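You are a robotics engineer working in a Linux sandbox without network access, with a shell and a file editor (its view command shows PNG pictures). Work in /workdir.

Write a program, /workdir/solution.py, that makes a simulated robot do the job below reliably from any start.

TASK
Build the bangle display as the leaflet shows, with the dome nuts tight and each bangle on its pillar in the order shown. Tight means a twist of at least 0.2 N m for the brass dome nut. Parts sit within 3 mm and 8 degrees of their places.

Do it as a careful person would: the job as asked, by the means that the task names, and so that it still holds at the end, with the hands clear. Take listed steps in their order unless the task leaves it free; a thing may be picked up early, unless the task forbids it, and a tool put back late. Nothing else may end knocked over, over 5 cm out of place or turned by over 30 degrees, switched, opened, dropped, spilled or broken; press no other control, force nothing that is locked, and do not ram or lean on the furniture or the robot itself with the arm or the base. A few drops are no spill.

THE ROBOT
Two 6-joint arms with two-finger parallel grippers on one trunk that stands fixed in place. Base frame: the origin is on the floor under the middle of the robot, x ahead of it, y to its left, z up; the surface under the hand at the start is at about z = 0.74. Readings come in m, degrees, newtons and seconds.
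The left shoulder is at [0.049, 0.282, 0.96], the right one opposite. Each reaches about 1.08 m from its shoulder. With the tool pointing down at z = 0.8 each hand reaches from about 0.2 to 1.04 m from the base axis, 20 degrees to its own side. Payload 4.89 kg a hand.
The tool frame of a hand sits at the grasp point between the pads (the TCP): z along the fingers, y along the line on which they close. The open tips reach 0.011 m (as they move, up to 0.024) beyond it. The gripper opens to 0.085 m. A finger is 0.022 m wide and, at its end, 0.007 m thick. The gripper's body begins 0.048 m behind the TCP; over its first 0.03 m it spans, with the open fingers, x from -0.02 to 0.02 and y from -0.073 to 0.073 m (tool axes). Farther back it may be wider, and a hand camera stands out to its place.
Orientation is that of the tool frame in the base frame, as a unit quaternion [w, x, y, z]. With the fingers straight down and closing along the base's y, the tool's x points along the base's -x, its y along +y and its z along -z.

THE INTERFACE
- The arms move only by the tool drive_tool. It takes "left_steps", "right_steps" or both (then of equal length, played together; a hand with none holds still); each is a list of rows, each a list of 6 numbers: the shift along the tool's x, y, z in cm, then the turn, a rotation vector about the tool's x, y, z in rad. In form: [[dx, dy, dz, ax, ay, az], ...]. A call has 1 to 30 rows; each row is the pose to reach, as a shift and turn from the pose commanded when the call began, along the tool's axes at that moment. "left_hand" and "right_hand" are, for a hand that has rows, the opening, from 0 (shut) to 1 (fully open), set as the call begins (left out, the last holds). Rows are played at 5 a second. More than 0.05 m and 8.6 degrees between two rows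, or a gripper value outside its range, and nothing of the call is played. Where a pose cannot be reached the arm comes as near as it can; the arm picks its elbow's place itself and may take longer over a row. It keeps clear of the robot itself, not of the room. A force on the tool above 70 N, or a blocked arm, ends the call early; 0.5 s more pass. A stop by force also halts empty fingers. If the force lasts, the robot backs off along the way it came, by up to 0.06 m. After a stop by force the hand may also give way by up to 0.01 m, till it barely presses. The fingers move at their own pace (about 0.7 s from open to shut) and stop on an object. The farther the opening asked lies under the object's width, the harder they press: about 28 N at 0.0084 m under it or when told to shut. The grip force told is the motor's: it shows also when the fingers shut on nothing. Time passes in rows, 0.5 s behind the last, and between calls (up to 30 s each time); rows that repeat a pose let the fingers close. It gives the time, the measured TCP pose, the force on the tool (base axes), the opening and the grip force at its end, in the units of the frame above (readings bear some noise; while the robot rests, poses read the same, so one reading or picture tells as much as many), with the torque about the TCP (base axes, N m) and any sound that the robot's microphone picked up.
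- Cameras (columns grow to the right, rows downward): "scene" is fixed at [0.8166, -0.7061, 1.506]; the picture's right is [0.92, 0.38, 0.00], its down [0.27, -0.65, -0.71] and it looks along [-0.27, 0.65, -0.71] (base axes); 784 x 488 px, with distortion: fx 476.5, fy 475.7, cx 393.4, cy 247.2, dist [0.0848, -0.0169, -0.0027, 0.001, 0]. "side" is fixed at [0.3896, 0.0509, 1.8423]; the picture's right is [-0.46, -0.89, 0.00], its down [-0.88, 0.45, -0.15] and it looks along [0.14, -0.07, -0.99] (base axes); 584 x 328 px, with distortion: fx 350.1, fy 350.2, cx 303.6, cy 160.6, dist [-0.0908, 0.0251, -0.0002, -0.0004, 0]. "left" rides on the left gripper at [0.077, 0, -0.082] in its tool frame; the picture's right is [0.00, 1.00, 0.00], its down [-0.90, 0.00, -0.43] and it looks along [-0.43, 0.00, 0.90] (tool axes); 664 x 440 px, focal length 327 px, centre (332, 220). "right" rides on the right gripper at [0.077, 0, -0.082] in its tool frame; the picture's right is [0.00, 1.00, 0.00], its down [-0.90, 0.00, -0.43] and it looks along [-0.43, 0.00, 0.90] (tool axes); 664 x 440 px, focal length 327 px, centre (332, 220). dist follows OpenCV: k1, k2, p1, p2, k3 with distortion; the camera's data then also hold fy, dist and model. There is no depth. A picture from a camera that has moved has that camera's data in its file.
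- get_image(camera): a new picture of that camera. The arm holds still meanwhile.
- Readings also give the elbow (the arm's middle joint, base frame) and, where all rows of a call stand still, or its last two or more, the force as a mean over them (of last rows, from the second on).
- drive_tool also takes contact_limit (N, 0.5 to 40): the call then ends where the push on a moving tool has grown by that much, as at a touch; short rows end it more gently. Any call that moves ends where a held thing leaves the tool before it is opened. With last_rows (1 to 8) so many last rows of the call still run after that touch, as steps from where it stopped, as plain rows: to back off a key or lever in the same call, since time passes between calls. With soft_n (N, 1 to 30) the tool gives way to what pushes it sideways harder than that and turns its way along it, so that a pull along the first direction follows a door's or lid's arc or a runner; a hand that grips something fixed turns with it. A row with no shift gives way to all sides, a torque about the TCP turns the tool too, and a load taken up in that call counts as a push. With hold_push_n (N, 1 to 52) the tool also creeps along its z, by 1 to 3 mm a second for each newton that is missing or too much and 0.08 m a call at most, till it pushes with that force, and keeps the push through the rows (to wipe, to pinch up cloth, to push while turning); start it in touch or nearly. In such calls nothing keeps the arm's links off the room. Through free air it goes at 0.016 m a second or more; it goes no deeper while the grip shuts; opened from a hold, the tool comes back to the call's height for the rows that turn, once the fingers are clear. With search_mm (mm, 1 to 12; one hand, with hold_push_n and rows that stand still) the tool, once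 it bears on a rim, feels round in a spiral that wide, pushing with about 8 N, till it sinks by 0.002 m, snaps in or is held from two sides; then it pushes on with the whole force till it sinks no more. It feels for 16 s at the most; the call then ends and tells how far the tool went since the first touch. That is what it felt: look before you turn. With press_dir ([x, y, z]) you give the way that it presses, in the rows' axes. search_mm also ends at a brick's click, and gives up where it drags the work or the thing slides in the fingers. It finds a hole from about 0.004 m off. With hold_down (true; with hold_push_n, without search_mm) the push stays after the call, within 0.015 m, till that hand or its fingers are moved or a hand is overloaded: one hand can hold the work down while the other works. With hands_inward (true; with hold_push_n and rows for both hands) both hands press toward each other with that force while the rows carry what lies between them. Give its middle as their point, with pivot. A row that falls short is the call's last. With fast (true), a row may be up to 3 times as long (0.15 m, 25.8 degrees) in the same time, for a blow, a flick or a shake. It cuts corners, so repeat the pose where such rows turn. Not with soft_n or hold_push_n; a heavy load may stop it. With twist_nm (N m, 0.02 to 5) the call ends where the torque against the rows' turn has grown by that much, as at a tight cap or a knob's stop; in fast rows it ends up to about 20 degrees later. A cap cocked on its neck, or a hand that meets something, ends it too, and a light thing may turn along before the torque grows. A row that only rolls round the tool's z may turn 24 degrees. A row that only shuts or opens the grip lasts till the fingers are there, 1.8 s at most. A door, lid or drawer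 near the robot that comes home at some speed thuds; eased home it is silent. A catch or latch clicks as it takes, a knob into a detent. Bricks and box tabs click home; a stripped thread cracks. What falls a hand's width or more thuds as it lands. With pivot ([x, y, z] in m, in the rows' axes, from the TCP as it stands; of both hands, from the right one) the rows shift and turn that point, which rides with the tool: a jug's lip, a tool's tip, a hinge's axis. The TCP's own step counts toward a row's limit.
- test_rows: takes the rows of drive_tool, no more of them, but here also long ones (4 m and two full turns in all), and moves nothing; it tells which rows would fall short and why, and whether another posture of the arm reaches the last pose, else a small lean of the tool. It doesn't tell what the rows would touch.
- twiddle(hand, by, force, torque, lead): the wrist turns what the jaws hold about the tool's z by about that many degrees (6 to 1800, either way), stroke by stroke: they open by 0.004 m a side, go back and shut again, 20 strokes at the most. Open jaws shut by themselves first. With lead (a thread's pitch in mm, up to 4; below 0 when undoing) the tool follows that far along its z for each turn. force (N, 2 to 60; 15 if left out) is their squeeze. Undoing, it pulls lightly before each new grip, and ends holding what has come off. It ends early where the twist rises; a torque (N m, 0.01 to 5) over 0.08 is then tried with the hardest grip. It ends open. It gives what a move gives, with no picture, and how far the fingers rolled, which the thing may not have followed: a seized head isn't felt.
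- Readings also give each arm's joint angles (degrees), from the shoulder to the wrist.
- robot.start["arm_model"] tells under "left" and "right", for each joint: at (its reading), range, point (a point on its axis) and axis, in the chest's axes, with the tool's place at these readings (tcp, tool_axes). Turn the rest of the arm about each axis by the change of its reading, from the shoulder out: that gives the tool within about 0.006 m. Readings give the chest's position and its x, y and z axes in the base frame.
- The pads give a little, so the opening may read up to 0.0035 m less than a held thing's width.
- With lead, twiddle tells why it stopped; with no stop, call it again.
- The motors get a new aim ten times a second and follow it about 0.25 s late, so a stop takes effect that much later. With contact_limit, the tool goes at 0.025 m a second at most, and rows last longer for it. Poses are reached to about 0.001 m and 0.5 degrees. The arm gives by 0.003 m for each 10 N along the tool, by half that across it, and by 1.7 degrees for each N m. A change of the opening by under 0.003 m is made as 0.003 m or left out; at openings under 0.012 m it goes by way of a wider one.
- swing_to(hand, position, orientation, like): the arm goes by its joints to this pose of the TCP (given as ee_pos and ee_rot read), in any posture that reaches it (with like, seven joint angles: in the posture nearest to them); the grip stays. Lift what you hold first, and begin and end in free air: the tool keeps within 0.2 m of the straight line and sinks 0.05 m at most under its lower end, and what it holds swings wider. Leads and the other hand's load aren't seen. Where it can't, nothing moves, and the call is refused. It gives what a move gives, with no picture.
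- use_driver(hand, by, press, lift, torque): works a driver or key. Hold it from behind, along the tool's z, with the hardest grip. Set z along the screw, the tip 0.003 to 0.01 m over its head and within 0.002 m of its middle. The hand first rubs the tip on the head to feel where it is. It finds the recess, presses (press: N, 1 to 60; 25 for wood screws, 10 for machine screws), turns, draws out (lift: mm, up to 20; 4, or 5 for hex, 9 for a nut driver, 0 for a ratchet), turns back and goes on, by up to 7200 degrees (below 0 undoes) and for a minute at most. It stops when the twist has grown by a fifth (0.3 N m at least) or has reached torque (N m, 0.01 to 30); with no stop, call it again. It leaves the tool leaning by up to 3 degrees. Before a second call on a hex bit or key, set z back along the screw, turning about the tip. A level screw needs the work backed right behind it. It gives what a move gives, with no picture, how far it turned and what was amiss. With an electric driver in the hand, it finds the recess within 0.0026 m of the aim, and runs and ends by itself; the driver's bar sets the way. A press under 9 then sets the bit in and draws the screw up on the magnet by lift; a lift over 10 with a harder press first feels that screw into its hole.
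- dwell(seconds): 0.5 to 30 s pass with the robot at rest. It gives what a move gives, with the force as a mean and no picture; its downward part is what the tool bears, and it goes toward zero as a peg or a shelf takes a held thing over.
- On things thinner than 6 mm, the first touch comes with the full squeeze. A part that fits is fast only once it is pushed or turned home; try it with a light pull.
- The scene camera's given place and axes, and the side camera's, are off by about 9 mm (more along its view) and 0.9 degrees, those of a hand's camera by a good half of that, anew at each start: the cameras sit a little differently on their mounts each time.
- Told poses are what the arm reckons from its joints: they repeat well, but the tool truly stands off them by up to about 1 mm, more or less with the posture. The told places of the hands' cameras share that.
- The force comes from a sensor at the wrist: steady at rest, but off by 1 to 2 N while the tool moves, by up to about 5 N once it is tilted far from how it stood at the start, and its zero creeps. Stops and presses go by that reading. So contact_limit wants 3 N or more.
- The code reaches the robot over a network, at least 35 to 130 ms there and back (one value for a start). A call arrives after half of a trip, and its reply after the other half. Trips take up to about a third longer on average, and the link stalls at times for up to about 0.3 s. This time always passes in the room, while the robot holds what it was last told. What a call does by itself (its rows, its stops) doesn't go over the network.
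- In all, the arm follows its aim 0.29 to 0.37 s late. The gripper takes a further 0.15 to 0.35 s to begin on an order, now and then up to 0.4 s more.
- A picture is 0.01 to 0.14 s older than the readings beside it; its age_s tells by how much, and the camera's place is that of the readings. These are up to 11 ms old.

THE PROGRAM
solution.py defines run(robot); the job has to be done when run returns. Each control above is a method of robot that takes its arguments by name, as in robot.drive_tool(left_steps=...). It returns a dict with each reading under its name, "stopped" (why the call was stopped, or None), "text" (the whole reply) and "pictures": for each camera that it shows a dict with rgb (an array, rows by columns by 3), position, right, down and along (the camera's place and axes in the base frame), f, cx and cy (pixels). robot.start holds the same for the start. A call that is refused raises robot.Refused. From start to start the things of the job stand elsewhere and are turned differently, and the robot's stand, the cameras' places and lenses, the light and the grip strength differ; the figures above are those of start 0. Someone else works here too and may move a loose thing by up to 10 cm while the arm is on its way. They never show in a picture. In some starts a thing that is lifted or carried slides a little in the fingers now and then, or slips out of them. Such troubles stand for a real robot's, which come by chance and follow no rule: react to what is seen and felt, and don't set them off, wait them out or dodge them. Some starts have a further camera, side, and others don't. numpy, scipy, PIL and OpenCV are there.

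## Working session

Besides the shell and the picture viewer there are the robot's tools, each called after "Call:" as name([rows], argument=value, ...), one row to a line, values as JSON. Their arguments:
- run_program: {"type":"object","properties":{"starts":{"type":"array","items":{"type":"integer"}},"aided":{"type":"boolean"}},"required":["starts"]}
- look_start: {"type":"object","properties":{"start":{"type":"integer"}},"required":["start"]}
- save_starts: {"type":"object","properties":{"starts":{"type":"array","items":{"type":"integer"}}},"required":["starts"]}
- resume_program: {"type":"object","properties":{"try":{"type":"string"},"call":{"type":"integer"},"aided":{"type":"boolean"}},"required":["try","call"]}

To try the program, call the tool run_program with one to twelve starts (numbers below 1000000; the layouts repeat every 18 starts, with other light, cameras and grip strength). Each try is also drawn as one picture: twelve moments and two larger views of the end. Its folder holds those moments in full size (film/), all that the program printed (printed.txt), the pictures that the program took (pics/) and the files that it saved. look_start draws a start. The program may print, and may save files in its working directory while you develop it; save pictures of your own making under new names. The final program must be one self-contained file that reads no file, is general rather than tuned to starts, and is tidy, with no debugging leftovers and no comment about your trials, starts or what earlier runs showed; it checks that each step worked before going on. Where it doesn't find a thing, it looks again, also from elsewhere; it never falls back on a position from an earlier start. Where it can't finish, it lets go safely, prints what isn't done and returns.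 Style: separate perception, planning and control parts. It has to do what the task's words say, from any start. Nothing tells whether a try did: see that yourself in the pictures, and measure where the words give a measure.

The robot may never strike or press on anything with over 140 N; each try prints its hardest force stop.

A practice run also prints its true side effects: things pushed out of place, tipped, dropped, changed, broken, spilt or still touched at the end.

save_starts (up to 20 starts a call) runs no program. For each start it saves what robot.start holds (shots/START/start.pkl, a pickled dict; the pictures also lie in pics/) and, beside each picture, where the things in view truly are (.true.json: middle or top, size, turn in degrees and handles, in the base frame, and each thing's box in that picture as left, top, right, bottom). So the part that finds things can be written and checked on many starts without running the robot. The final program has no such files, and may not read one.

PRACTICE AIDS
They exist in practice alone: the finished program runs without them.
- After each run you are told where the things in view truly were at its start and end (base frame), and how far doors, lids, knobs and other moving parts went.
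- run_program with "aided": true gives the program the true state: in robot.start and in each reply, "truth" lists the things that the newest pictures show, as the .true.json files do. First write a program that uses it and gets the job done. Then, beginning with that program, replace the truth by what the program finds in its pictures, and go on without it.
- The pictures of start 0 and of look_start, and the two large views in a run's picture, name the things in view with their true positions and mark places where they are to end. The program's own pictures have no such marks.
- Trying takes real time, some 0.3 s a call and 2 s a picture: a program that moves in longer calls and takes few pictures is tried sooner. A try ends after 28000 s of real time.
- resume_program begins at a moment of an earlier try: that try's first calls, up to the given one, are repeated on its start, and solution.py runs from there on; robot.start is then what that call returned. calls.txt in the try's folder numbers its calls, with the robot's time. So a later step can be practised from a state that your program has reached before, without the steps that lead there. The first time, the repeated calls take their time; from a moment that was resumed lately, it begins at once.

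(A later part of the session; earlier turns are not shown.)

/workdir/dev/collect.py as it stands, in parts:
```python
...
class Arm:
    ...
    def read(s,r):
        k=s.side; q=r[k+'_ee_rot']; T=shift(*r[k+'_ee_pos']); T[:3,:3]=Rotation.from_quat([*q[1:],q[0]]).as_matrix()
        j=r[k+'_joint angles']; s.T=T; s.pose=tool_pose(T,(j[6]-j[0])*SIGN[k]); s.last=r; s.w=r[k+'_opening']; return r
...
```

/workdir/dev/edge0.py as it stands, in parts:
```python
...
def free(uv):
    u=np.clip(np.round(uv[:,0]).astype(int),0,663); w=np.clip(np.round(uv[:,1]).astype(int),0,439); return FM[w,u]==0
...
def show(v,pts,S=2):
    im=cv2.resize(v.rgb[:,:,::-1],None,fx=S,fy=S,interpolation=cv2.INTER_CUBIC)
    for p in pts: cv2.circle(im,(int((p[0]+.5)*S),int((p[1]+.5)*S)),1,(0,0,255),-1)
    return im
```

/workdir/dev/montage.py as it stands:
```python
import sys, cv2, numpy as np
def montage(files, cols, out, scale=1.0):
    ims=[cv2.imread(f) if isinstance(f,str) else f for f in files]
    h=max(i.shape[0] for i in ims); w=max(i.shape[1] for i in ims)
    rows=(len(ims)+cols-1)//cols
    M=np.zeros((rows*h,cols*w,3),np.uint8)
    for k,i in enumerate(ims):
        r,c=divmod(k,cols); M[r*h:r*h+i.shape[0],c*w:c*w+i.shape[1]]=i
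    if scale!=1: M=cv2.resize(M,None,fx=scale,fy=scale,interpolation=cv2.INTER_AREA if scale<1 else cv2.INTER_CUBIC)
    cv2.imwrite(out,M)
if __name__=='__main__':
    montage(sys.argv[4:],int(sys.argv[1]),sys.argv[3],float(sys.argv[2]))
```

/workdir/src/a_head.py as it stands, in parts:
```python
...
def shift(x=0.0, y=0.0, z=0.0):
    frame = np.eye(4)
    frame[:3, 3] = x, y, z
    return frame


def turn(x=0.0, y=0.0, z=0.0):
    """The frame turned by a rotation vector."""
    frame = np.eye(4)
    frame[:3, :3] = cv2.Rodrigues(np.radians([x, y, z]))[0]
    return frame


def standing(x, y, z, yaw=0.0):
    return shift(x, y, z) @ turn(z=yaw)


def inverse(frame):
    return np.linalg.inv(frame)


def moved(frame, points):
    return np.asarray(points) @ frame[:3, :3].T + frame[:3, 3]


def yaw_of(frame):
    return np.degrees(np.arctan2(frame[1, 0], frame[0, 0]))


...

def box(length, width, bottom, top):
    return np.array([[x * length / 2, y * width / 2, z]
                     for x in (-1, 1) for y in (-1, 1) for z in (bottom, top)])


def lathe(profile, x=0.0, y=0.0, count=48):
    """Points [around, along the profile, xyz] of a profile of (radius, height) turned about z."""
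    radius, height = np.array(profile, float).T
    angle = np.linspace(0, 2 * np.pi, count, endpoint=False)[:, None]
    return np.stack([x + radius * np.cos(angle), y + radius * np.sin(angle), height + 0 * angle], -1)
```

View /workdir/v/a.png

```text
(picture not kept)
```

```bash
cd /workdir/src; cat > b_shapes.py <<'E'
# =====================================================================================
# The parts, the leaflet's design and the hand
# =====================================================================================

TABLE_HEIGHT = 0.74


@dataclass(frozen=True, eq=False)
class Shape:
    """A thing in its own frame, whose origin lies in the middle of its underside.

    solids are convex pieces and marks are flat dark spots, both as point clouds; a hollow shape
    is a ring. blocks are (x, y, half length, half width, rounding, top), the room that it takes.
    """
    name: str
    solids: tuple
    blocks: tuple
    marks: tuple = ()
    hollow: bool = False


def round_block(radius, top, x=0.0, y=0.0):
    return (x, y, 0.0, 0.0, radius, top)


BOARD_TOP = 0.022
STUD_TOP = BOARD_TOP + 0.076
STUDS = ((-0.1, -0.016), (0.0, -0.016), (0.1, -0.016))      # left to right, seen from the front
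POST_HOLES = ((-0.05, 0.046), (0.05, 0.046))
PILLAR_HEIGHT = 0.062
NUT_HEIGHT = 0.022
NUT_PITCH = 0.00125
BANGLE_HEIGHT = 0.011
BANGLE_RADIUS = 0.0308
SPIGOT = 0.014
POST_LENGTH = 0.163
HOLDER_HEIGHT = 0.020
LEAFLET_WIDTH, LEAFLET_DEPTH, LEAFLET_HEIGHT = 0.42, 0.167, 0.267

BASE = Shape("base", (box(0.31, 0.125, 0.002, BOARD_TOP),),
             ((0, 0, 0.155, 0.0625, 0, BOARD_TOP), *(round_block(0.004, STUD_TOP, *s) for s in STUDS)),
             tuple(lathe([(0.00425, BOARD_TOP)], *hole) for hole in POST_HOLES))
PILLAR = Shape("pillar", (lathe([(0.025, 0), (0.025, 0.042), (0.016, PILLAR_HEIGHT)]),),
               (round_block(0.025, 0.048), round_block(0.021, PILLAR_HEIGHT)),
               (lathe([(0.0045, PILLAR_HEIGHT)]),))
NUT = Shape("dome nut", (lathe([(0.0138, 0)] + [(0.0138 * c, 0.0125 + 0.0095 * s)
                                                for c, s in map(heading, range(0, 91, 15))]),),
            (round_block(0.014, NUT_HEIGHT),))
BANGLE = Shape("bangle", (lathe([(BANGLE_RADIUS + 0.0032 * c, 0.0055 + 0.0055 * s)
                                 for c, s in map(heading, range(0, 360, 20))], count=72),),
               (round_block(0.035, BANGLE_HEIGHT),), hollow=True)
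POST = Shape("post", (lathe([(0.007, SPIGOT), (0.007, POST_LENGTH - SPIGOT)]),
                      lathe([(0.004, 0), (0.004, POST_LENGTH)])),
             (round_block(0.007, POST_LENGTH),))
SIGN = Shape("header sign", (box(0.16, 0.018, 0, 0.05),), ((0, 0, 0.08, 0.009, 0, 0.05),))
HOLDER = Shape("post holder", (box(0.1, 0.036, 0, HOLDER_HEIGHT),), ((0, 0, 0.05, 0.018, 0, HOLDER_HEIGHT),))
LEAFLET = Shape("leaflet",
                (np.array([[x * LEAFLET_WIDTH / 2, u * LEAFLET_DEPTH, u * LEAFLET_HEIGHT]
                           for x in (-1, 1) for u in (0, 1)]),),
                tuple((0, u * LEAFLET_DEPTH + 0.15, LEAFLET_WIDTH / 2, 0.15, 0, (u + 0.05) * LEAFLET_HEIGHT)
                      for u in np.linspace(0, 1, 13)))

# The leaflet's bangles, bottom layer first and left to right, and where each layer's clasps point.
LAYERS = (("black", "brown", "blue"), ("tan", "pink", "green"), ("red", "silver", "purple"))
CLASP_YAWS = (-115.0, -90.0, -65.0)

FULL_OPENING = 0.085
PALM = -0.048
CAMERA_MOUNT = shift(0.077, 0, -0.082) @ turn(y=-25.5) @ turn(z=90)


def fingertip(opening):
    """How far the tips reach beyond the tool centre; the fingers swing on parallel links."""
    return np.sqrt(0.0575 ** 2 - (0.037 - (FULL_OPENING - opening) / 2) ** 2) - 0.033


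def finger_sections(opening):
    """Cross-sections [finger, station, corner, xyz] of both fingers, from the tips to the body."""
    tip, pad = fingertip(opening), opening / 2
    stations = [(tip, pad, pad + 0.007, 0.011), (tip - 0.02, pad, pad + 0.013, 0.011),
                (tip - 0.037, pad, pad + 0.020, 0.0135), (tip - 0.05, pad, pad + 0.031, 0.02),
                (-0.065, 0.3 * pad, 0.063 + 0.24 * pad, 0.02)]
    return np.array([[[[-x, side * inner, z], [x, side * inner, z], [x, side * outer, z], [-x, side * outer, z]]
                      for z, inner, outer, x in stations] for side in (-1, 1)])


E
cat > c_view.py <<'E'
# =====================================================================================
# Perception: pictures
# =====================================================================================

def table_colour(rgb, free):
    """The table is the greenest pale surface that fills a good share of any picture."""
    pixels = rgb[::4, ::4][free[::4, ::4]] + 1.0
    tint = np.log(pixels[:, [0, 2]] / pixels[:, [1]])
    pale = (pixels[:, 1] > 70) & (np.abs(tint).max(1) < 0.35)
    if pale.sum() < 50:
        return np.array([175.0, 195.0, 175.0])
    pixels, greenness = pixels[pale], tint[pale].sum(1)
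    return np.median(pixels[np.abs(greenness - np.percentile(greenness, 12)) < 0.06], 0)


class Eye:
    """Where a hand's camera truly sits on its tool."""

    def __init__(self):
        self.mount = CAMERA_MOUNT


class View:
    """One picture of a hand camera. Its tones are (lightness, red, blue) as logarithms of ratios
    to the table's colour, so the table is zero whatever the light and the colour cast."""

    def __init__(self, picture, eye, opening):
        told = shift(*picture["position"])
        axes = np.stack([picture["right"], picture["down"], picture["along"]], 1)
        told[:3, :3] = Rotation.from_matrix(axes).as_matrix()
        self.tool = told @ inverse(CAMERA_MOUNT)
        self.eye = eye
        self.focal = picture["f"]
        self.centre = np.array([picture["cx"], picture["cy"]]) - 0.5
        rgb = cv2.GaussianBlur(np.asarray(picture["rgb"], np.float32), (0, 0), 0.7)
        self.free = np.zeros(rgb.shape[:2], np.uint8)
        self.free[3:-14, 3:-3] = 1
        for finger in finger_sections(opening):
            for piece in zip(finger, finger[1:]):
                self.hide(moved(self.tool, np.vstack(piece)))
        table = table_colour(rgb, self.free > 0)
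        self.image = rgb * np.float32(190 / table)
        logs = np.log((self.image + 8) / 198)
        self.tones = np.dstack([logs[..., 1], logs[..., 0] - logs[..., 1], logs[..., 2] - logs[..., 1]])

    @property
    def camera(self):
        return self.tool @ self.eye.mount

    def pixels(self, points_in_camera):
        depth = np.maximum(points_in_camera[..., 2:], 0.005)
        return self.centre + self.focal * points_in_camera[..., :2] / depth

    def project(self, points):
        return self.pixels(moved(inverse(self.camera), points))

    def hide(self, points, margin=4):
        """Leaves out the pixels covered by a convex cloud of points."""
        hull = cv2.convexHull(np.int32(np.round(self.project(points.reshape(-1, 3)))))
        cv2.fillConvexPoly(self.free, hull, 0)
        cv2.polylines(self.free, [hull], True, 0, 2 * margin)

    def shows(self, pixels):
        return sample(self.free, pixels, cv2.INTER_NEAREST) > 0

    def tones_at(self, points):
        """The tones at points of the room, and whether each is in sight."""
        pixels = self.project(points)
        return sample(self.tones, pixels), self.shows(pixels)


def sample(image, pixels, method=cv2.INTER_LINEAR):
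    grid = np.float32(pixels).reshape(-1, pixels.shape[-2], 2)
    return cv2.remap(image, grid, None, method).reshape(pixels.shape[:-1] + image.shape[2:])


E
cat > /workdir/dev/data.py <<'E'
import glob,pickle,sys,os
sys.path.insert(0,'/workdir/dev')
from montage import montage
src=''.join(open(f).read() for f in sorted(glob.glob('/workdir/src/?_*.py')))
open('/workdir/dev/main.py','w').write(src)
from main import *
np.set_printoptions(precision=3,suppress=True,linewidth=170)
RUNS=sorted(glob.glob('/workdir/runs/01[23]_start*'),key=lambda s:int(s.split('start')[1]))
def load(run):
    L=pickle.load(open(run+'/log.pkl','rb')); eyes={'left':Eye(),'right':Eye()}; V=[]; T={}; touch={}
    for e in L:
        if 'touch' in e: touch[e['side']]=e['touch'][2]+0.0003*max(e['F'][2],0)-fingertip(0)-BOARD_TOP; continue
        e['pic']['rgb']=cv2.imdecode(e['pic']['rgb'],1)
        v=View(e['pic'],eyes[e['side']],e['w']); v.side=e['side']; v.rgb=e['pic']['rgb']; V.append(v)
        for t in e['truth']: T[(t['name'],tuple(t['centre']))]=t
    return V,list(T.values()),touch
def name(r): return r.split('start')[1]
E
cd /workdir; cat > /tmp/t.py <<'E'
from data import *
ims=[]
for r in RUNS:
    V,T,touch=load(r); print(name(r),touch)
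    for k in (4,10,16)[:2]:
        v=V[k]; im=np.clip(v.image,0,255).astype(np.uint8)[:,:,::-1].copy(); im[v.free==0,2]+=80; ims.append(im)
montage(ims,5,'v/a.png',0.55)
E
PYTHONPATH=dev python3 /tmp/t.py
```

```text
Traceback (most recent call last):
  File "/tmp/t.py", line 1, in <module>
    from data import *
  File "/workdir/dev/data.py", line 3, in <module>
    from montage import montage
  File "/workdir/dev/montage.py", line 1, in <module>
    import sys, cv2, numpy as np
ModuleNotFoundError: No module named 'cv2'
```

View /workdir/v/a.png

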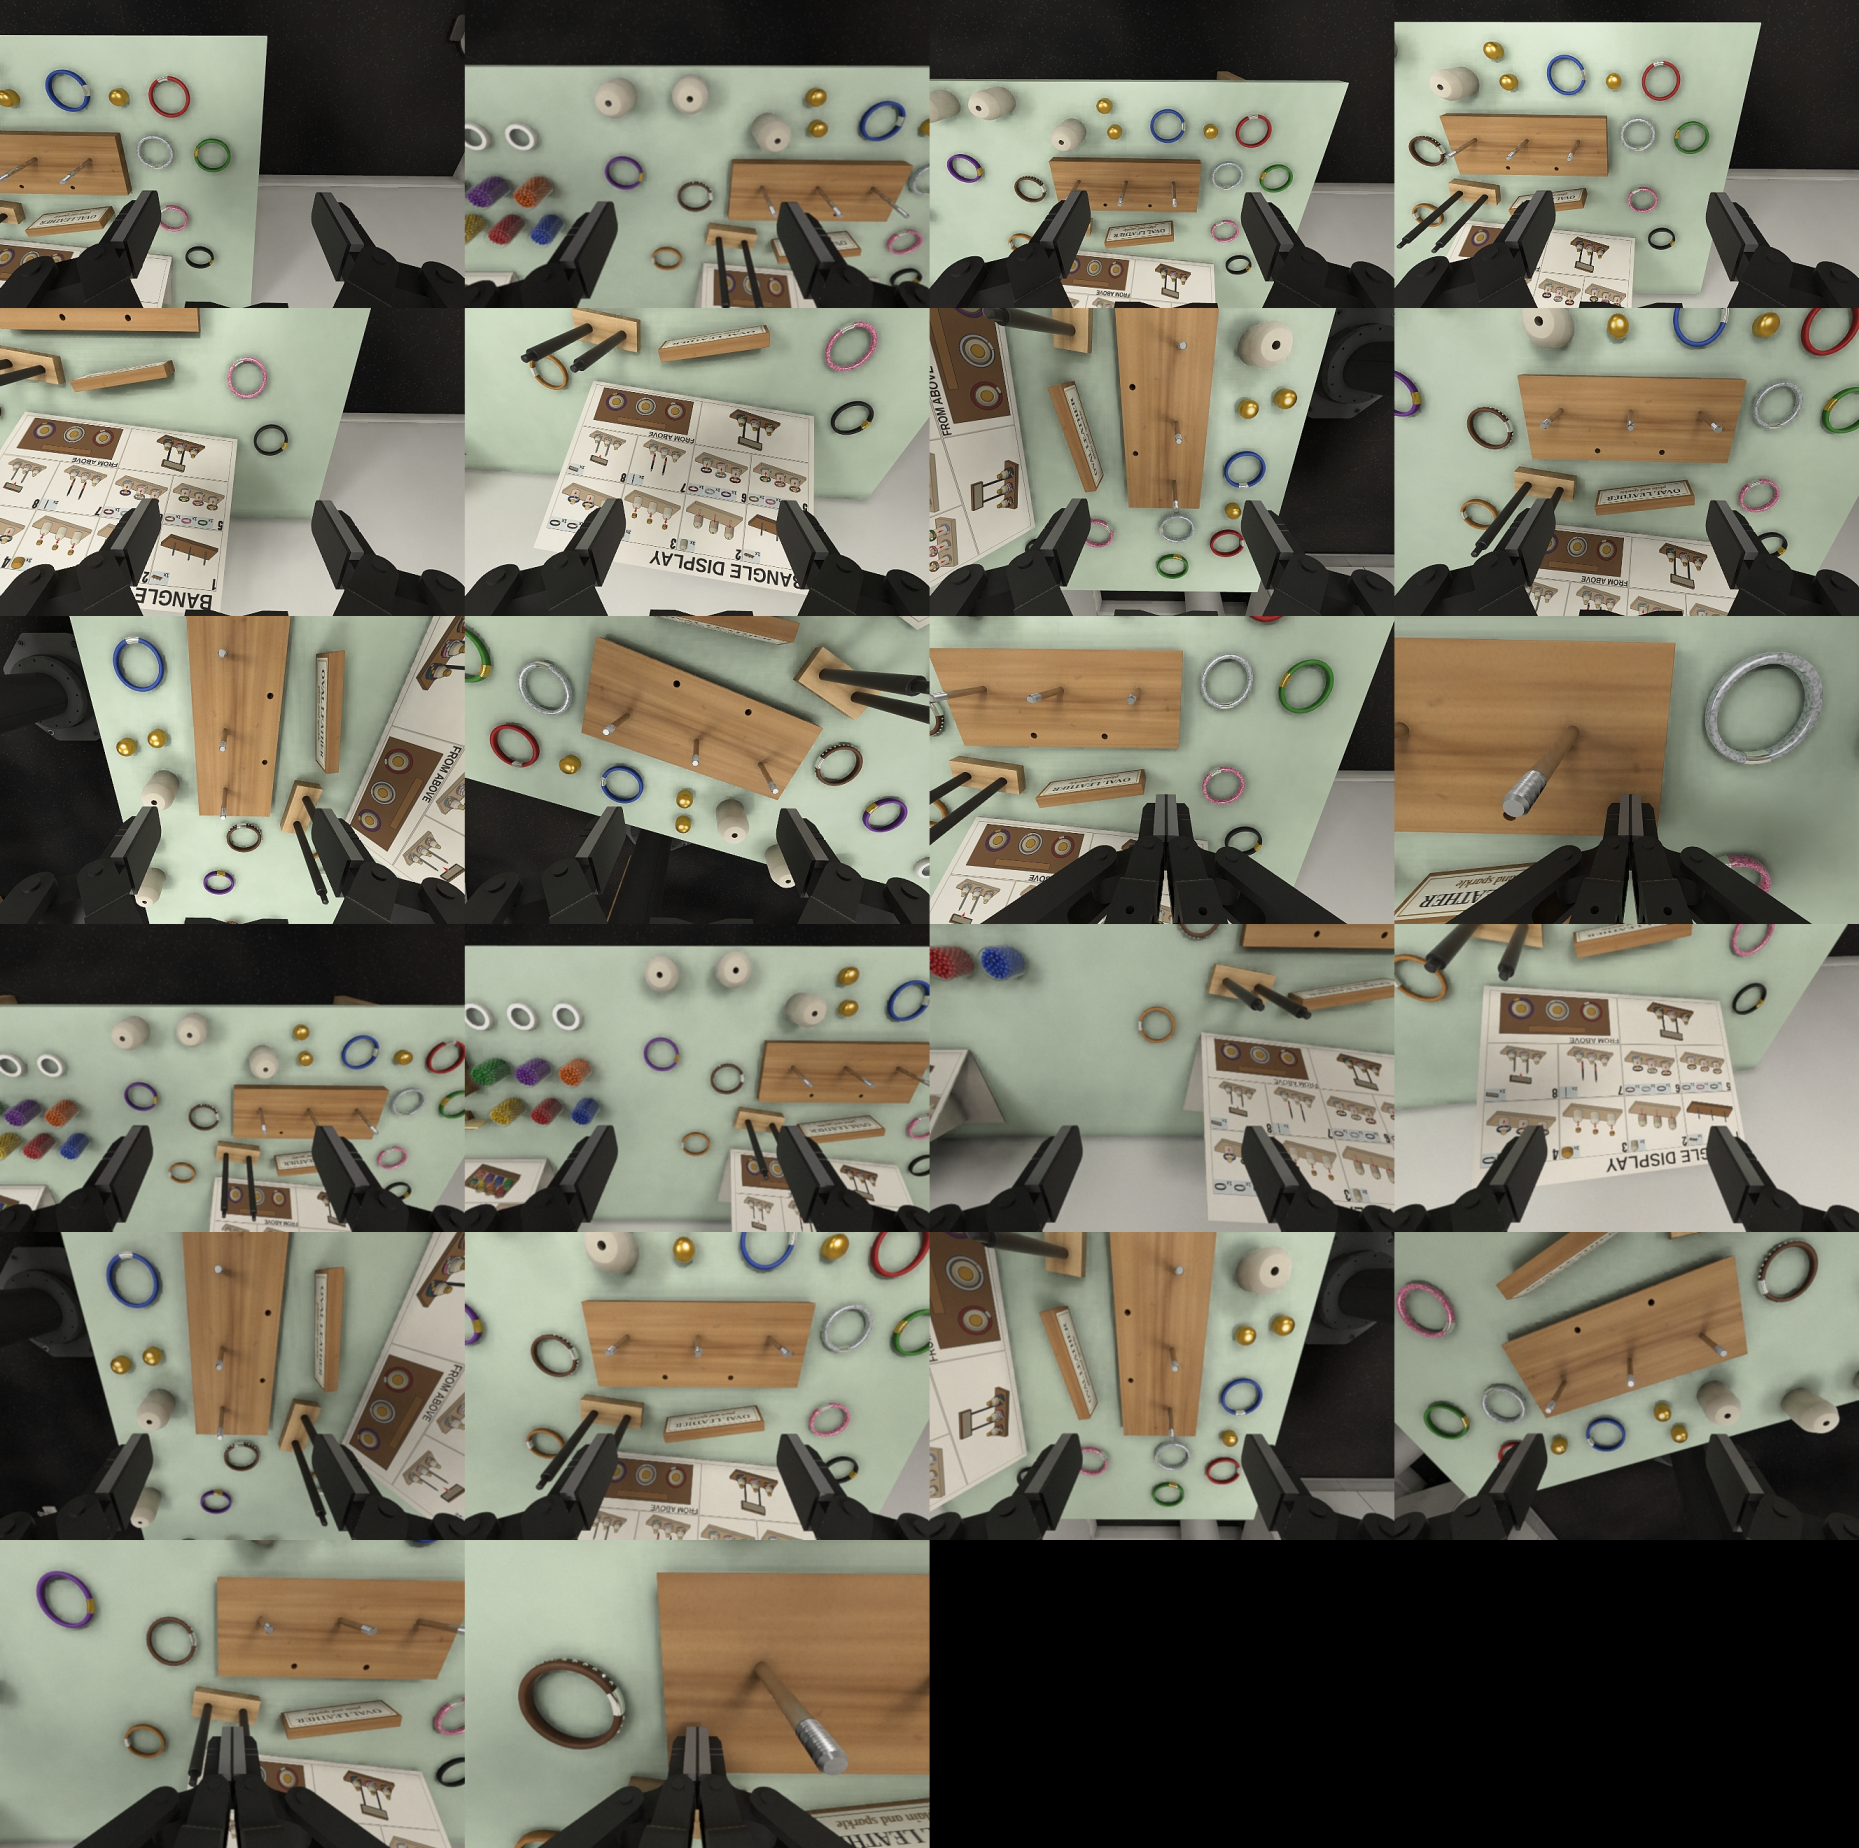

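```bash
cd /workdir; cp /tmp/t.py dev/t.py; python3 dev/t.py
```

```text
0 {'left': np.float64(0.7405236479149832), 'right': np.float64(0.7395236479149832)}
6 {'left': np.float64(0.7397536479149833), 'right': np.float64(0.7398136479149833)}
10 {'left': np.float64(0.7393036479149833), 'right': np.float64(0.7404736479149833)}
19 {'left': np.float64(0.7398036479149833), 'right': np.float64(0.7400436479149832)}
20 {'left': np.float64(0.7400536479149833), 'right': np.float64(0.7399136479149833)}
21 {'left': np.float64(0.7391636479149832), 'right': np.float64(0.7389536479149833)}
22 {'left': np.float64(0.7391136479149832), 'right': np.float64(0.7396536479149833)}
23 {'left': np.float64(0.7402536479149833), 'right': np.float64(0.7405636479149832)}
25 {'left': np.float64(0.7392636479149832), 'right': np.float64(0.7393236479149832)}
26 {'left': np.float64(0.7395336479149832), 'right': np.float64(0.7401336479149833)}
27 {'left': np.float64(0.7402336479149833), 'right': np.float64(0.7396736479149832)}
30 {'left': np.float64(0.7395736479149833), 'right': np.float64(0.7408636479149833)}
31 {'left': np.float64(0.7395436479149832), 'right': np.float64(0.7396636479149833)}
34 {'left': np.float64(0.7384636479149832), 'right': np.float64(0.7403636479149832)}
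35 {'left': np.float64(0.7397036479149832), 'right': np.float64(0.7402636479149832)}
```

View /workdir/v/a.png

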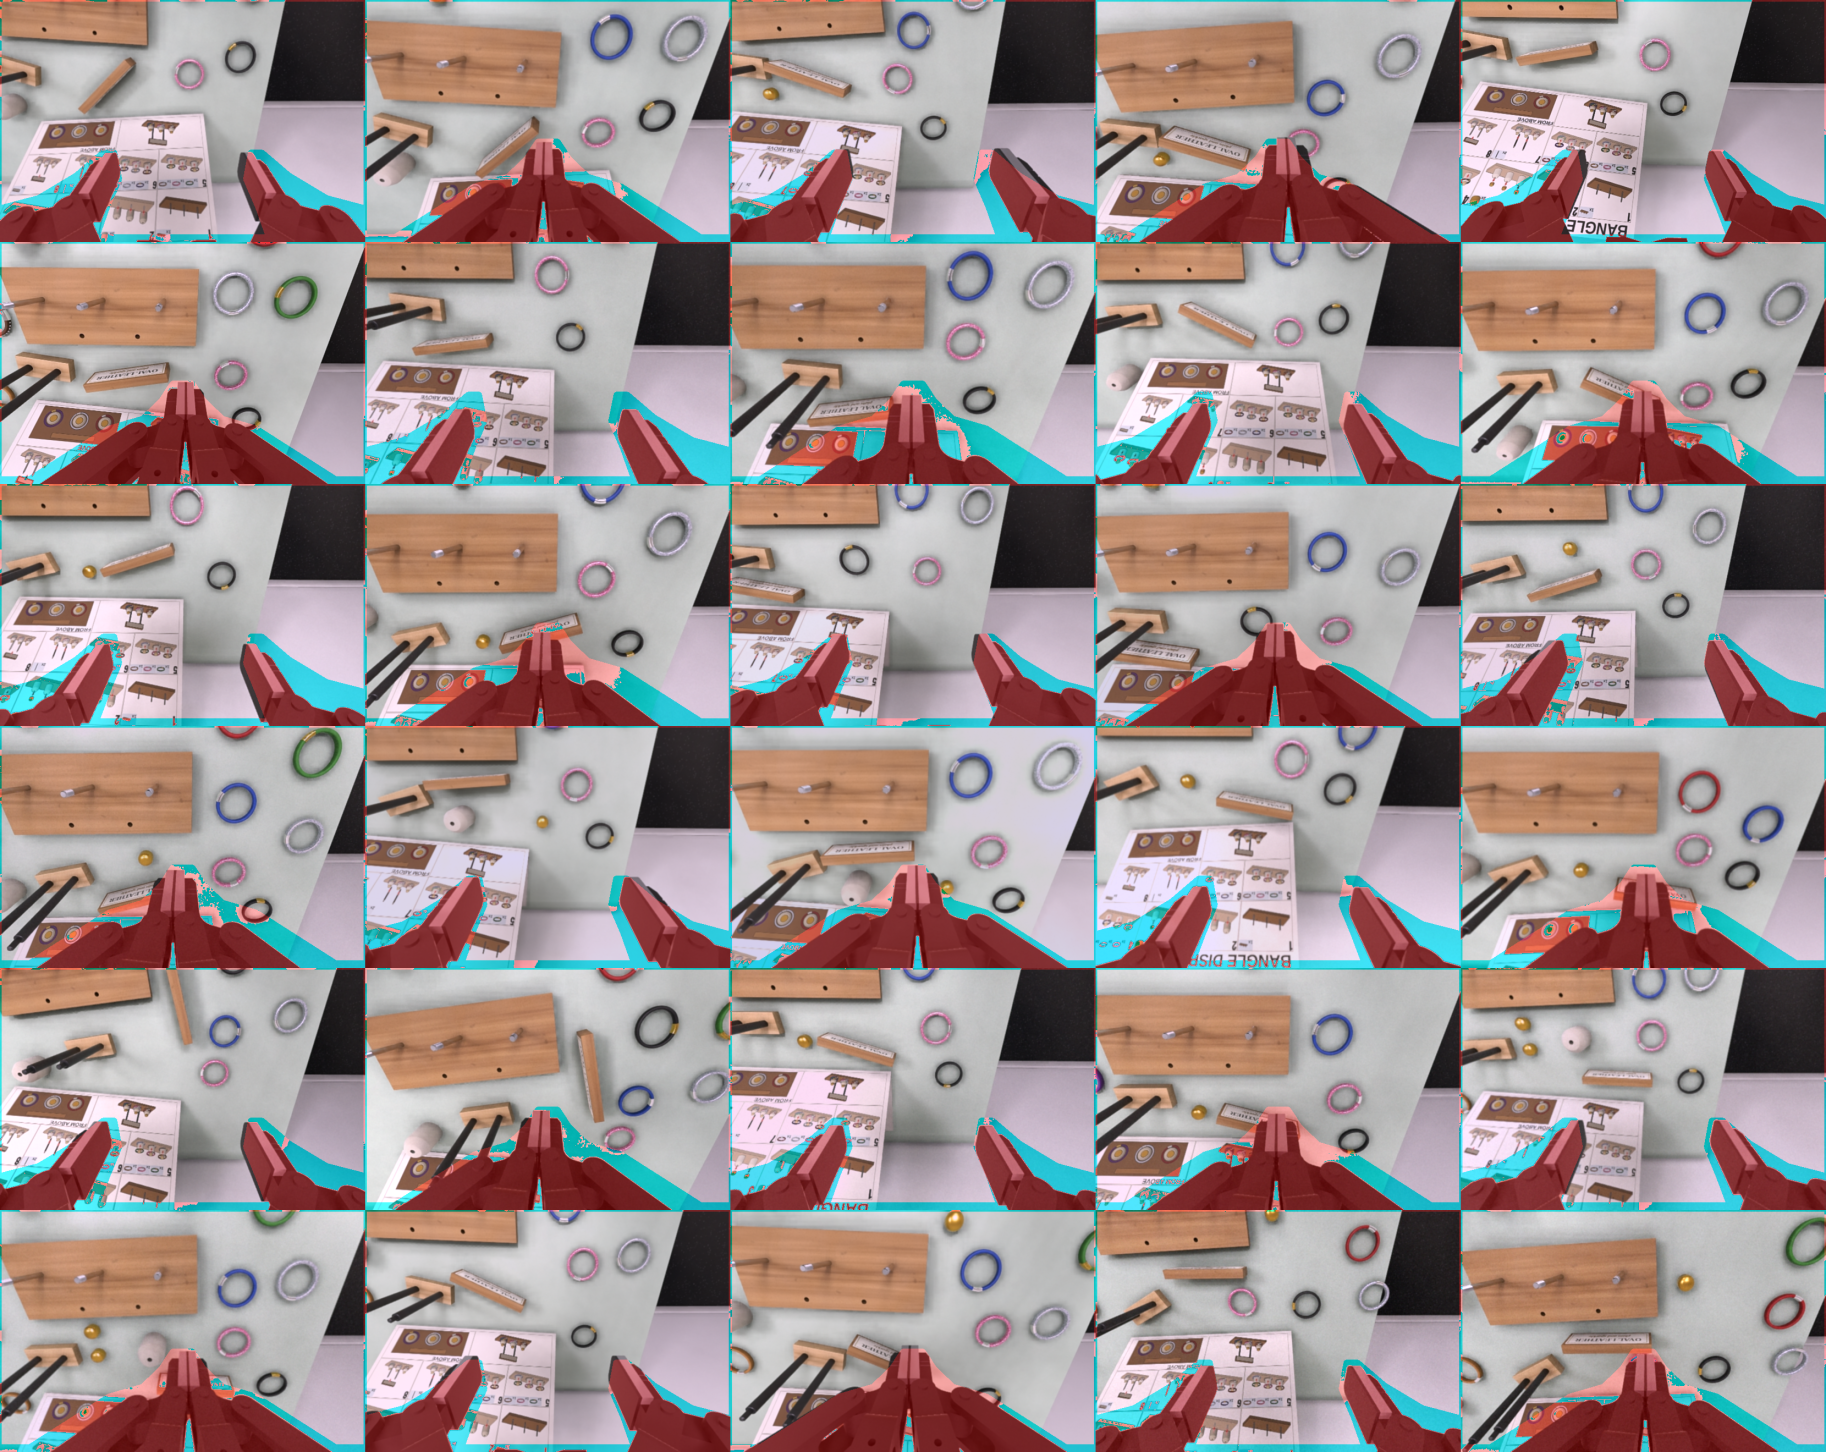

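```bash
cd /workdir/src; cat > d_fit.py <<'E'
# =====================================================================================
# Perception: fitting a known outline to the edges in pictures
# =====================================================================================

def hull_outline(cloud, view, to_camera, gap=3.0):
    """Points along the rim of a convex cloud as the view sees it, their normals, and the rim."""
    cloud = cloud.reshape(-1, 3)
    cloud = cloud[moved(to_camera, cloud)[:, 2] > 0.02]
    if len(cloud) < 3:
        return np.zeros((0, 3)), np.zeros((0, 2)), None
    pixels = np.float32(view.pixels(moved(to_camera, cloud)))
    first = cv2.convexHull(pixels, returnPoints=False)[:, 0]
    second = np.roll(first, -1)
    sides = pixels[second] - pixels[first]
    lengths = np.linalg.norm(sides, axis=1) + 1e-9
    run = np.r_[0, np.cumsum(lengths)]
    spots = np.arange(gap / 2, run[-1], gap)
    side = np.searchsorted(run, spots) - 1
    share = ((spots - run[side]) / lengths[side])[:, None]
    points = cloud[first[side]] * (1 - share) + cloud[second[side]] * share
    return points, sides[side][:, ::-1] * [1, -1] / lengths[side, None], pixels[first]


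def bore_outline(ring, view, to_camera):
    """Points along the inner rim of a ring, and their normals."""
    pixels = view.pixels(moved(to_camera, ring))
    middle = pixels.mean(1)
    along = np.roll(middle, -1, 0) - np.roll(middle, 1, 0)
    normals = along[:, ::-1] * [1, -1] / (np.linalg.norm(along, axis=1, keepdims=True) + 1e-9)
    normals *= np.sign(np.sum(normals * (middle.mean(0) - middle)))
    innermost = np.einsum("apk,ak->ap", pixels, normals).argmax(1)
    return ring[np.arange(len(ring)), innermost], normals


def outline(shape, view, to_camera):
    """The points of a shape where the view should show an edge, and the edges' normals."""
    hulls = [hull_outline(cloud, view, to_camera) for cloud in shape.solids]
    pieces = [hull_outline(mark, view, to_camera, gap=1.5)[:2] for mark in shape.marks]
    for points, normals, rim in hulls:
        keep = np.ones(len(points), bool)
        for other in (h[2] for h in hulls if h[2] is not rim and h[2] is not None):
            keep &= np.array([cv2.pointPolygonTest(other, tuple(p), True) < -1
                              for p in view.pixels(moved(to_camera, points))], bool)
        pieces.append((points[keep], normals[keep]))
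    if shape.hollow:
        pieces.append(bore_outline(shape.solids[0], view, to_camera))
    return np.vstack([p for p, _ in pieces]), np.vstack([n for _, n in pieces])


def nearest_edges(view, pixels, normals, reach):
    """How far along its normal each pixel lies from a clear edge, and whether there is one."""
    steps = np.arange(-reach - 1, reach + 1.01, 0.5)
    profiles = sample(view.image, pixels[:, None] + normals[:, None] * steps[:, None], cv2.INTER_CUBIC)
    slope = np.linalg.norm(profiles[:, 2:] - profiles[:, :-2], axis=2)
    steps = steps[1:-1]
    best = np.argmax((np.sqrt(slope) * np.exp(-0.5 * (steps / reach) ** 2))[:, 1:-1]
                     * ((slope[:, 1:-1] >= slope[:, :-2]) & (slope[:, 1:-1] >= slope[:, 2:])), 1) + 1
    before, peak, after = (slope[np.arange(len(best)), best + k] for k in (-1, 0, 1))
    offset = steps[best] + 0.25 * (before - after) / np.minimum(before - 2 * peak + after, -1e-6)
    return offset, (peak >= before) & (peak >= after) & (peak > 3.5)


@dataclass
class Fit:
    """support is the share of the visible outline that lies on an edge, seen its length."""
    values: np.ndarray
    support: float
    seen: int
    frame: np.ndarray = None


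def fit_outline(shape, views, to_camera, spread, reaches=(8, 4, 2, 2), start=None):
    """Finds the values that lay the shape's outline on the pictures' edges.

    to_camera(view, values) is the shape's frame in a view's camera. The values are expected
    within spread of zero. One more value, how far blur has swollen the outline, is fitted too.
    """
    spread = np.r_[spread, 0.15]
    values = np.zeros(len(spread)) if start is None else np.r_[start, 0.0]

    def misses(values):
        return np.concatenate([
            np.sum((view.pixels(moved(to_camera(view, values[:-1]), points)) - edges) * normals, 1) + values[-1]
            for view, points, normals, edges in matches])

    for reach in reaches:
        matches, seen = [], 0
        for view in views:
            frame = to_camera(view, values[:-1])
            points, normals = outline(shape, view, frame)
            pixels = view.pixels(moved(frame, points))
            keep = view.shows(pixels) if len(points) else np.zeros(0, bool)
            if keep.any():
                offset, found = nearest_edges(view, pixels[keep], normals[keep], reach)
                edges = pixels[keep] + normals[keep] * offset[:, None]
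                matches.append((view, points[keep][found], normals[keep][found], edges[found]))
                seen += keep.sum()
        if sum(len(match[1]) for match in matches) < 12:
            return Fit(values[:-1], 0.0, seen)
        miss = misses(values)
        slopes = np.stack([(misses(values + step) - miss) * 100 for step in np.diag(spread / 100)], 1)
        change = np.zeros(len(spread))
        for softness in np.geomspace(reach, reach / 5, 8):
            weighted = slopes / (1 + ((miss + slopes @ change) / softness) ** 2)[:, None]
            change = -np.linalg.solve(weighted.T @ slopes + np.eye(len(spread)),
                                      weighted.T @ miss + values / spread)
        values = values + change * spread
    return Fit(values[:-1], np.sum(np.abs(misses(values)) < 0.9) / seen, seen)


def refine_standing(shape, views, guess, lift=1e-5, reaches=(8, 4, 2, 2)):
    """Fits an upright thing near a guessed frame; lift is how unsure its height is."""
    def frame(values):
        return guess @ standing(*values)

    spin = 1e-3 if shape.solids[0].ndim == 3 else 3.0
    fit = fit_outline(shape, views, lambda view, values: inverse(view.camera) @ frame(values),
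                      [0.004, 0.004, lift, spin], reaches)
    fit.frame = frame(fit.values)
    return fit


def calibrate(eye, views, base):
    """Fits the camera's place on its tool together with the base that all the views show."""
    def mount(values):
        return CAMERA_MOUNT @ shift(*values[:3]) @ turn(*values[3:6])

    def frame(values):
        return base @ standing(values[6], values[7], 0, values[8])

    fit = fit_outline(BASE, views, lambda view, values: inverse(view.tool @ mount(values)) @ frame(values),
                      [0.003, 0.003, 0.007, 0.5, 0.5, 0.5, 0.01, 0.01, 3], (24, 14, 8, 4, 2, 2))
    eye.mount, fit.frame = mount(fit.values), frame(fit.values)
    return fit


E
python3 - <<'E'
import re
s=open('/workdir/src/a_head.py').read()
s=s.replace('''def box(length, width, bottom, top):
    return np.array([[x * length / 2, y * width / 2, z]
                     for x in (-1, 1) for y in (-1, 1) for z in (bottom, top)])
''','''def box(length, width, bottom, top):
    """Points along the long edges of a box."""
    return np.array([[x * length / 2, y * width / 2, z]
                     for x in np.linspace(-1, 1, 13) for y in (-1, 1) for z in (bottom, top)])
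''')
open('/workdir/src/a_head.py','w').write(s)
E
cd /workdir; cat > dev/t.py <<'E'
from data import *
import time
out={}
for r in RUNS:
    V,T,touch=load(r); b=[t for t in T if 'base' in t['name']][0]
    for side in ('left','right'):
        vs=[v for v in V if v.side==side]; g=standing(b['centre'][0]+0.004,b['centre'][1]-0.004,touch[side],b['yaw']+2)
        t=time.time(); f=calibrate(vs[0].eye,vs[1:],g); t=time.time()-t
        e=[refine_standing(BASE,[v],f.frame,reaches=(3,2,2)) for v in vs[5:]]
        print(name(r),side[0],f.values[:3]*1000,f.values[3:6].round(2),(f.frame[:2,3]-b['centre'][:2])*1000,'%.1f sup %.2f t %.1f'%(yaw_of(f.frame)-b['yaw'],f.support,t),np.round([np.linalg.norm(k.values[:2])*1000 for k in e],1))
        out[name(r),side]=(vs[0].eye.mount,f.frame)
pickle.dump(out,open('dev/cal.pkl','wb'))
E
python3 dev/t.py
```

```text
0 l [  2.44   -1.277 -10.316] [-0.41  0.24  0.08] [0.434 0.17 ] -0.5 sup 0.97 t 0.1 [0.6 0.2 0.2 0.2 0.1 0. ]
0 r [ 0.197 -0.808 -4.231] [ 0.55  0.4  -0.18] [-1.365  0.286] -0.4 sup 0.96 t 0.1 [0.2 0.1 0.3 0.8 0.1 0.1]
6 l [-3.749  5.89   7.2  ] [ 0.51 -0.48  0.31] [-0.858  0.201] -0.5 sup 0.99 t 0.1 [0.3 0.1 0.2 0.2 0.1 0.1]
6 r [-2.293  1.73   2.941] [-0.49  0.15 -0.11] [ 0.136 -0.251] -0.5 sup 0.99 t 0.1 [0.  0.3 0.3 0.3 0.2 0.1]
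10 l [-0.457  0.027 -9.586] [-0.54 -0.73 -0.43] [-0.009 -0.187] 0.4 sup 0.96 t 0.1 [0.4 0.  0.2 0.4 0.4 0.1]
10 r [ 0.034 -2.967 -3.659] [-0.42 -0.06 -0.1 ] [0.06  1.003] 0.4 sup 0.94 t 0.1 [0.8 0.2 0.4 0.6 0.2 0.1]
19 l [ 0.086 -4.687 13.195] [-0.26  0.36 -0.26] [-0.118 -0.625] -0.1 sup 0.98 t 0.1 [0.1 0.1 0.1 0.1 0.2 0. ]
19 r [1.261 1.747 8.372] [-0.32  0.2   0.09] [ 1.239 -0.585] -0.0 sup 0.99 t 0.1 [0.3 0.3 0.1 0.2 0.1 0. ]
20 l [-0.715 -2.831  5.099] [ 0.07  0.25 -0.21] [-0.735 -1.3  ] -0.1 sup 0.95 t 0.1 [0.2 0.1 0.2 0.4 0.1 0.1]
20 r [-1.724  0.    11.084] [0.27 0.3  0.31] [ 1.617 -1.672] 0.0 sup 0.98 t 0.1 [0.5 0.1 0.6 0.3 0.2 0.1]
21 l [ 4.096 -3.294 -0.861] [ 0.01  0.3  -0.02] [0.829 0.662] 0.0 sup 0.96 t 0.1 [0.1 0.1 0.3 0.5 0.2 0.1]
21 r [-2.673 -0.212 -7.066] [-0.08 -0.16  0.36] [0.47  1.221] -0.1 sup 0.96 t 0.1 [0.4 0.  0.3 0.6 0.2 0.1]
22 l [ 2.359  3.366 -5.649] [ 0.63 -0.19  0.51] [-0.713 -0.165] 0.2 sup 0.99 t 0.1 [0.3 0.3 0.1 0.2 0.3 0.1]
22 r [-0.667  4.712 -6.188] [0.12 0.1  0.06] [-0.21  -0.777] 0.3 sup 0.99 t 0.1 [0.3 0.1 0.2 0.3 0.  0.1]
23 l [5.225 0.916 7.927] [-0.13 -0.12 -0.01] [0.805 0.621] -0.5 sup 0.99 t 0.1 [0.  0.1 0.3 0.2 0.1 0.1]
23 r [ 1.581 -1.901 -2.399] [-0.16 -0.87  0.12] [ 0.377 -0.053] -0.6 sup 0.96 t 0.1 [0.2 0.1 0.1 0.3 0.1 0. ]
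25 l [-0.483  4.247  7.688] [ 0.29 -0.39 -0.15] [-0.683  0.812] -0.6 sup 1.00 t 0.1 [0.2 0.2 0.1 0.2 0.1 0.1]
25 r [-0.182 -1.044 -2.472] [-0.16  0.26 -0.06] [-1.333  0.726] -0.5 sup 0.97 t 0.1 [0.8 0.3 0.4 0.4 0.1 0.1]
26 l [-1.699 -1.149  9.289] [ 0.14  0.18 -0.57] [1.707 1.231] 0.1 sup 0.98 t 0.1 [0.6 0.3 0.4 0.1 0.4 0.1]
26 r [-4.921  2.222  3.988] [ 0.54 -0.29 -0.01] [-0.771  0.112] -0.0 sup 0.98 t 0.1 [0.2 0.2 0.1 0.3 0.3 0. ]
27 l [4.633 1.093 0.89 ] [ 0.05 -0.12 -0.41] [ 0.614 -0.487] -0.1 sup 0.96 t 0.1 [0.3 0.2 0.4 0.5 0.  0.1]
27 r [1.281 3.932 5.853] [ 0.27 -0.36 -0.35] [0.385 0.639] -0.1 sup 0.99 t 0.1 [0.7 0.2 0.2 0.1 0.2 0.1]
30 l [ 0.341 -0.718  0.96 ] [ 0.06  0.24 -0.07] [-0.254 -0.587] -0.3 sup 0.96 t 0.1 [0.1 0.1 0.2 0.3 0.2 0. ]
30 r [-3.133 -3.092  3.167] [-0.6  -0.36  0.1 ] [ 2.035 -1.241] -0.1 sup 0.81 t 0.1 [0.1 0.1 0.3 0.2 1.  0.1]
31 l [-2.294  0.882 -3.198] [-0.35 -0.35  0.02] [-0.124 -0.229] 0.2 sup 0.96 t 0.1 [0.5 0.1 0.2 0.5 0.1 0.1]
31 r [1.725 0.544 2.681] [ 0.27 -0.14 -0.29] [0.705 0.761] 0.3 sup 0.92 t 0.1 [0.1 0.2 0.3 0.3 0.5 0.5]
34 l [ 2.753  8.349 -1.036] [ 0.17 -0.5   0.28] [ 0.576 -0.499] 0.2 sup 0.99 t 0.1 [0.2 0.2 0.2 0.2 0.1 0. ]
34 r [-2.507 -0.253  4.156] [0.37 0.14 0.13] [-0.301  0.148] 0.2 sup 0.97 t 0.1 [0.2 0.2 0.6 0.3 0.2 0.1]
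35 l [ 0.554  0.367 -0.926] [ 0.34 -0.81  0.04] [0.664 0.142] -0.1 sup 0.98 t 0.1 [0.2 0.1 0.1 0.3 0.2 0.1]
35 r [ 1.291  0.227 -4.719] [-0.17  0.28 -0.63] [ 0.471 -0.351] -0.1 sup 0.98 t 0.1 [0.4 0.2 0.1 0.1 0.1 0.1]
```

```bash
cd /workdir; cat >> dev/data.py <<'E'
def loadc(run):
    L=pickle.load(open(run+'/log.pkl','rb')); C=pickle.load(open('/workdir/dev/cal.pkl','rb')); eyes={'left':Eye(),'right':Eye()}; V=[]; T={}
    for s in eyes: eyes[s].mount=C[name(run),s][0]
    for e in L:
        if 'touch' in e: continue
        e['pic']['rgb']=cv2.imdecode(e['pic']['rgb'],1)
        v=View(e['pic'],eyes[e['side']],e['w']); v.side=e['side']; v.rgb=e['pic']['rgb']; V.append(v)
        for t in e['truth']: T[(t['name'],tuple(t['centre']))]=t
    return V,list(T.values()),C[name(run),'left'][1]
def draw(v,items,S=1):
    im=cv2.resize(np.clip(v.image,0,255).astype(np.uint8)[:,:,::-1],None,fx=S,fy=S,interpolation=cv2.INTER_CUBIC)
    for sh,F in items:
        P,_=outline(sh,v,inverse(v.camera)@F)
        for p in v.project(moved(F,P)):
            if abs(p).max()<3000: cv2.circle(im,(int((p[0]+.5)*S),int((p[1]+.5)*S)),1 if S>1 else 0,(0,0,255),-1)
    return im
E
cat > dev/t.py <<'E'
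from data import *
from collections import defaultdict
S=defaultdict(list)
for r in RUNS:
    V,T,B=loadc(r)
    for t in T:
        n=t['name'].split()[0]+t['name'].split()[-1]; c=t['centre']
        if 'bangle' in n: P=lathe([(0.0308,0.749)],*c[:2])[:,0]
        elif 'pillar' in n: P=lathe([(0.012,0.802)],*c[:2])[:,0]
        elif 'post' in n: P=np.array([[*c[:2],z] for z in np.linspace(0.78,0.88,20)])
        elif 'sign' in n: P=moved(standing(*c[:2],0.79,t['yaw']),[[x,0,0] for x in np.linspace(-.07,.07,20)])
        else: P=moved(B,box(.28,.1,.022,.022))
        for v in V:
            k,ok=v.tones_at(P); d=v.camera[:3,3]-P[0]
            if ok.all() and np.hypot(*d[:2])<d[2]*0.8: S[n].append(np.median(k,0))
for n,a in S.items(): a=np.array(a); print(n.ljust(14),len(a),*[np.percentile(a[:,i],[2,15,50,85,98]).round(2) for i in range(3)])
E
python3 dev/t.py
```

```text
oakbase        109 [-0.4  -0.37 -0.34 -0.3  -0.26] [0.29 0.3  0.31 0.33 0.34] [-0.28 -0.27 -0.26 -0.24 -0.23]
creampillar    166 [-0.08  0.    0.04  0.08  0.15] [0.08 0.1  0.11 0.11 0.11] [0.   0.01 0.01 0.02 0.03]
blackbangle    28 [-1.36 -1.28 -1.24 -1.12 -1.08] [0.01 0.03 0.05 0.07 0.07] [0.01 0.02 0.03 0.05 0.07]
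tanbangle      31 [-0.75 -0.47 -0.41 -0.39 -0.38] [0.28 0.32 0.35 0.36 0.38] [-0.43 -0.36 -0.34 -0.29 -0.25]
redbangle      54 [-1.25 -1.18 -1.02 -0.95 -0.9 ] [0.71 0.8  0.89 0.97 1.03] [0.01 0.04 0.06 0.08 0.09]
brownbangle    39 [-0.99 -0.94 -0.9  -0.84 -0.78] [0.24 0.26 0.3  0.33 0.34] [-0.15 -0.14 -0.12 -0.1  -0.09]
pinkbangle     56 [-0.48 -0.42 -0.36 -0.3  -0.22] [0.36 0.4  0.44 0.47 0.51] [0.2  0.23 0.24 0.26 0.28]
silverbangle   50 [-0.16 -0.12 -0.08 -0.04  0.04] [0.04 0.05 0.05 0.06 0.06] [0.09 0.1  0.11 0.12 0.13]
bluebangle     82 [-0.99 -0.9  -0.84 -0.78 -0.71] [-0.22 -0.21 -0.19 -0.16 -0.14] [0.54 0.59 0.65 0.7  0.72]
greenbangle    43 [-0.52 -0.45 -0.39 -0.35 -0.27] [-0.45 -0.41 -0.39 -0.36 -0.25] [-0.58 -0.54 -0.51 -0.47 -0.31]
purplebangle   62 [-1.1  -1.06 -0.95 -0.84 -0.71] [0.3  0.39 0.47 0.5  0.54] [0.5  0.64 0.72 0.77 0.82]
blackpost      187 [-1.5  -1.42 -1.29 -1.06 -0.86] [0.04 0.06 0.09 0.12 0.15] [-0.08 -0.05 -0.03 -0.01  0.01]
headersign     79 [-0.63 -0.54 -0.48 -0.39 -0.34] [0.32 0.33 0.35 0.36 0.37] [-0.31 -0.31 -0.29 -0.29 -0.28]
```

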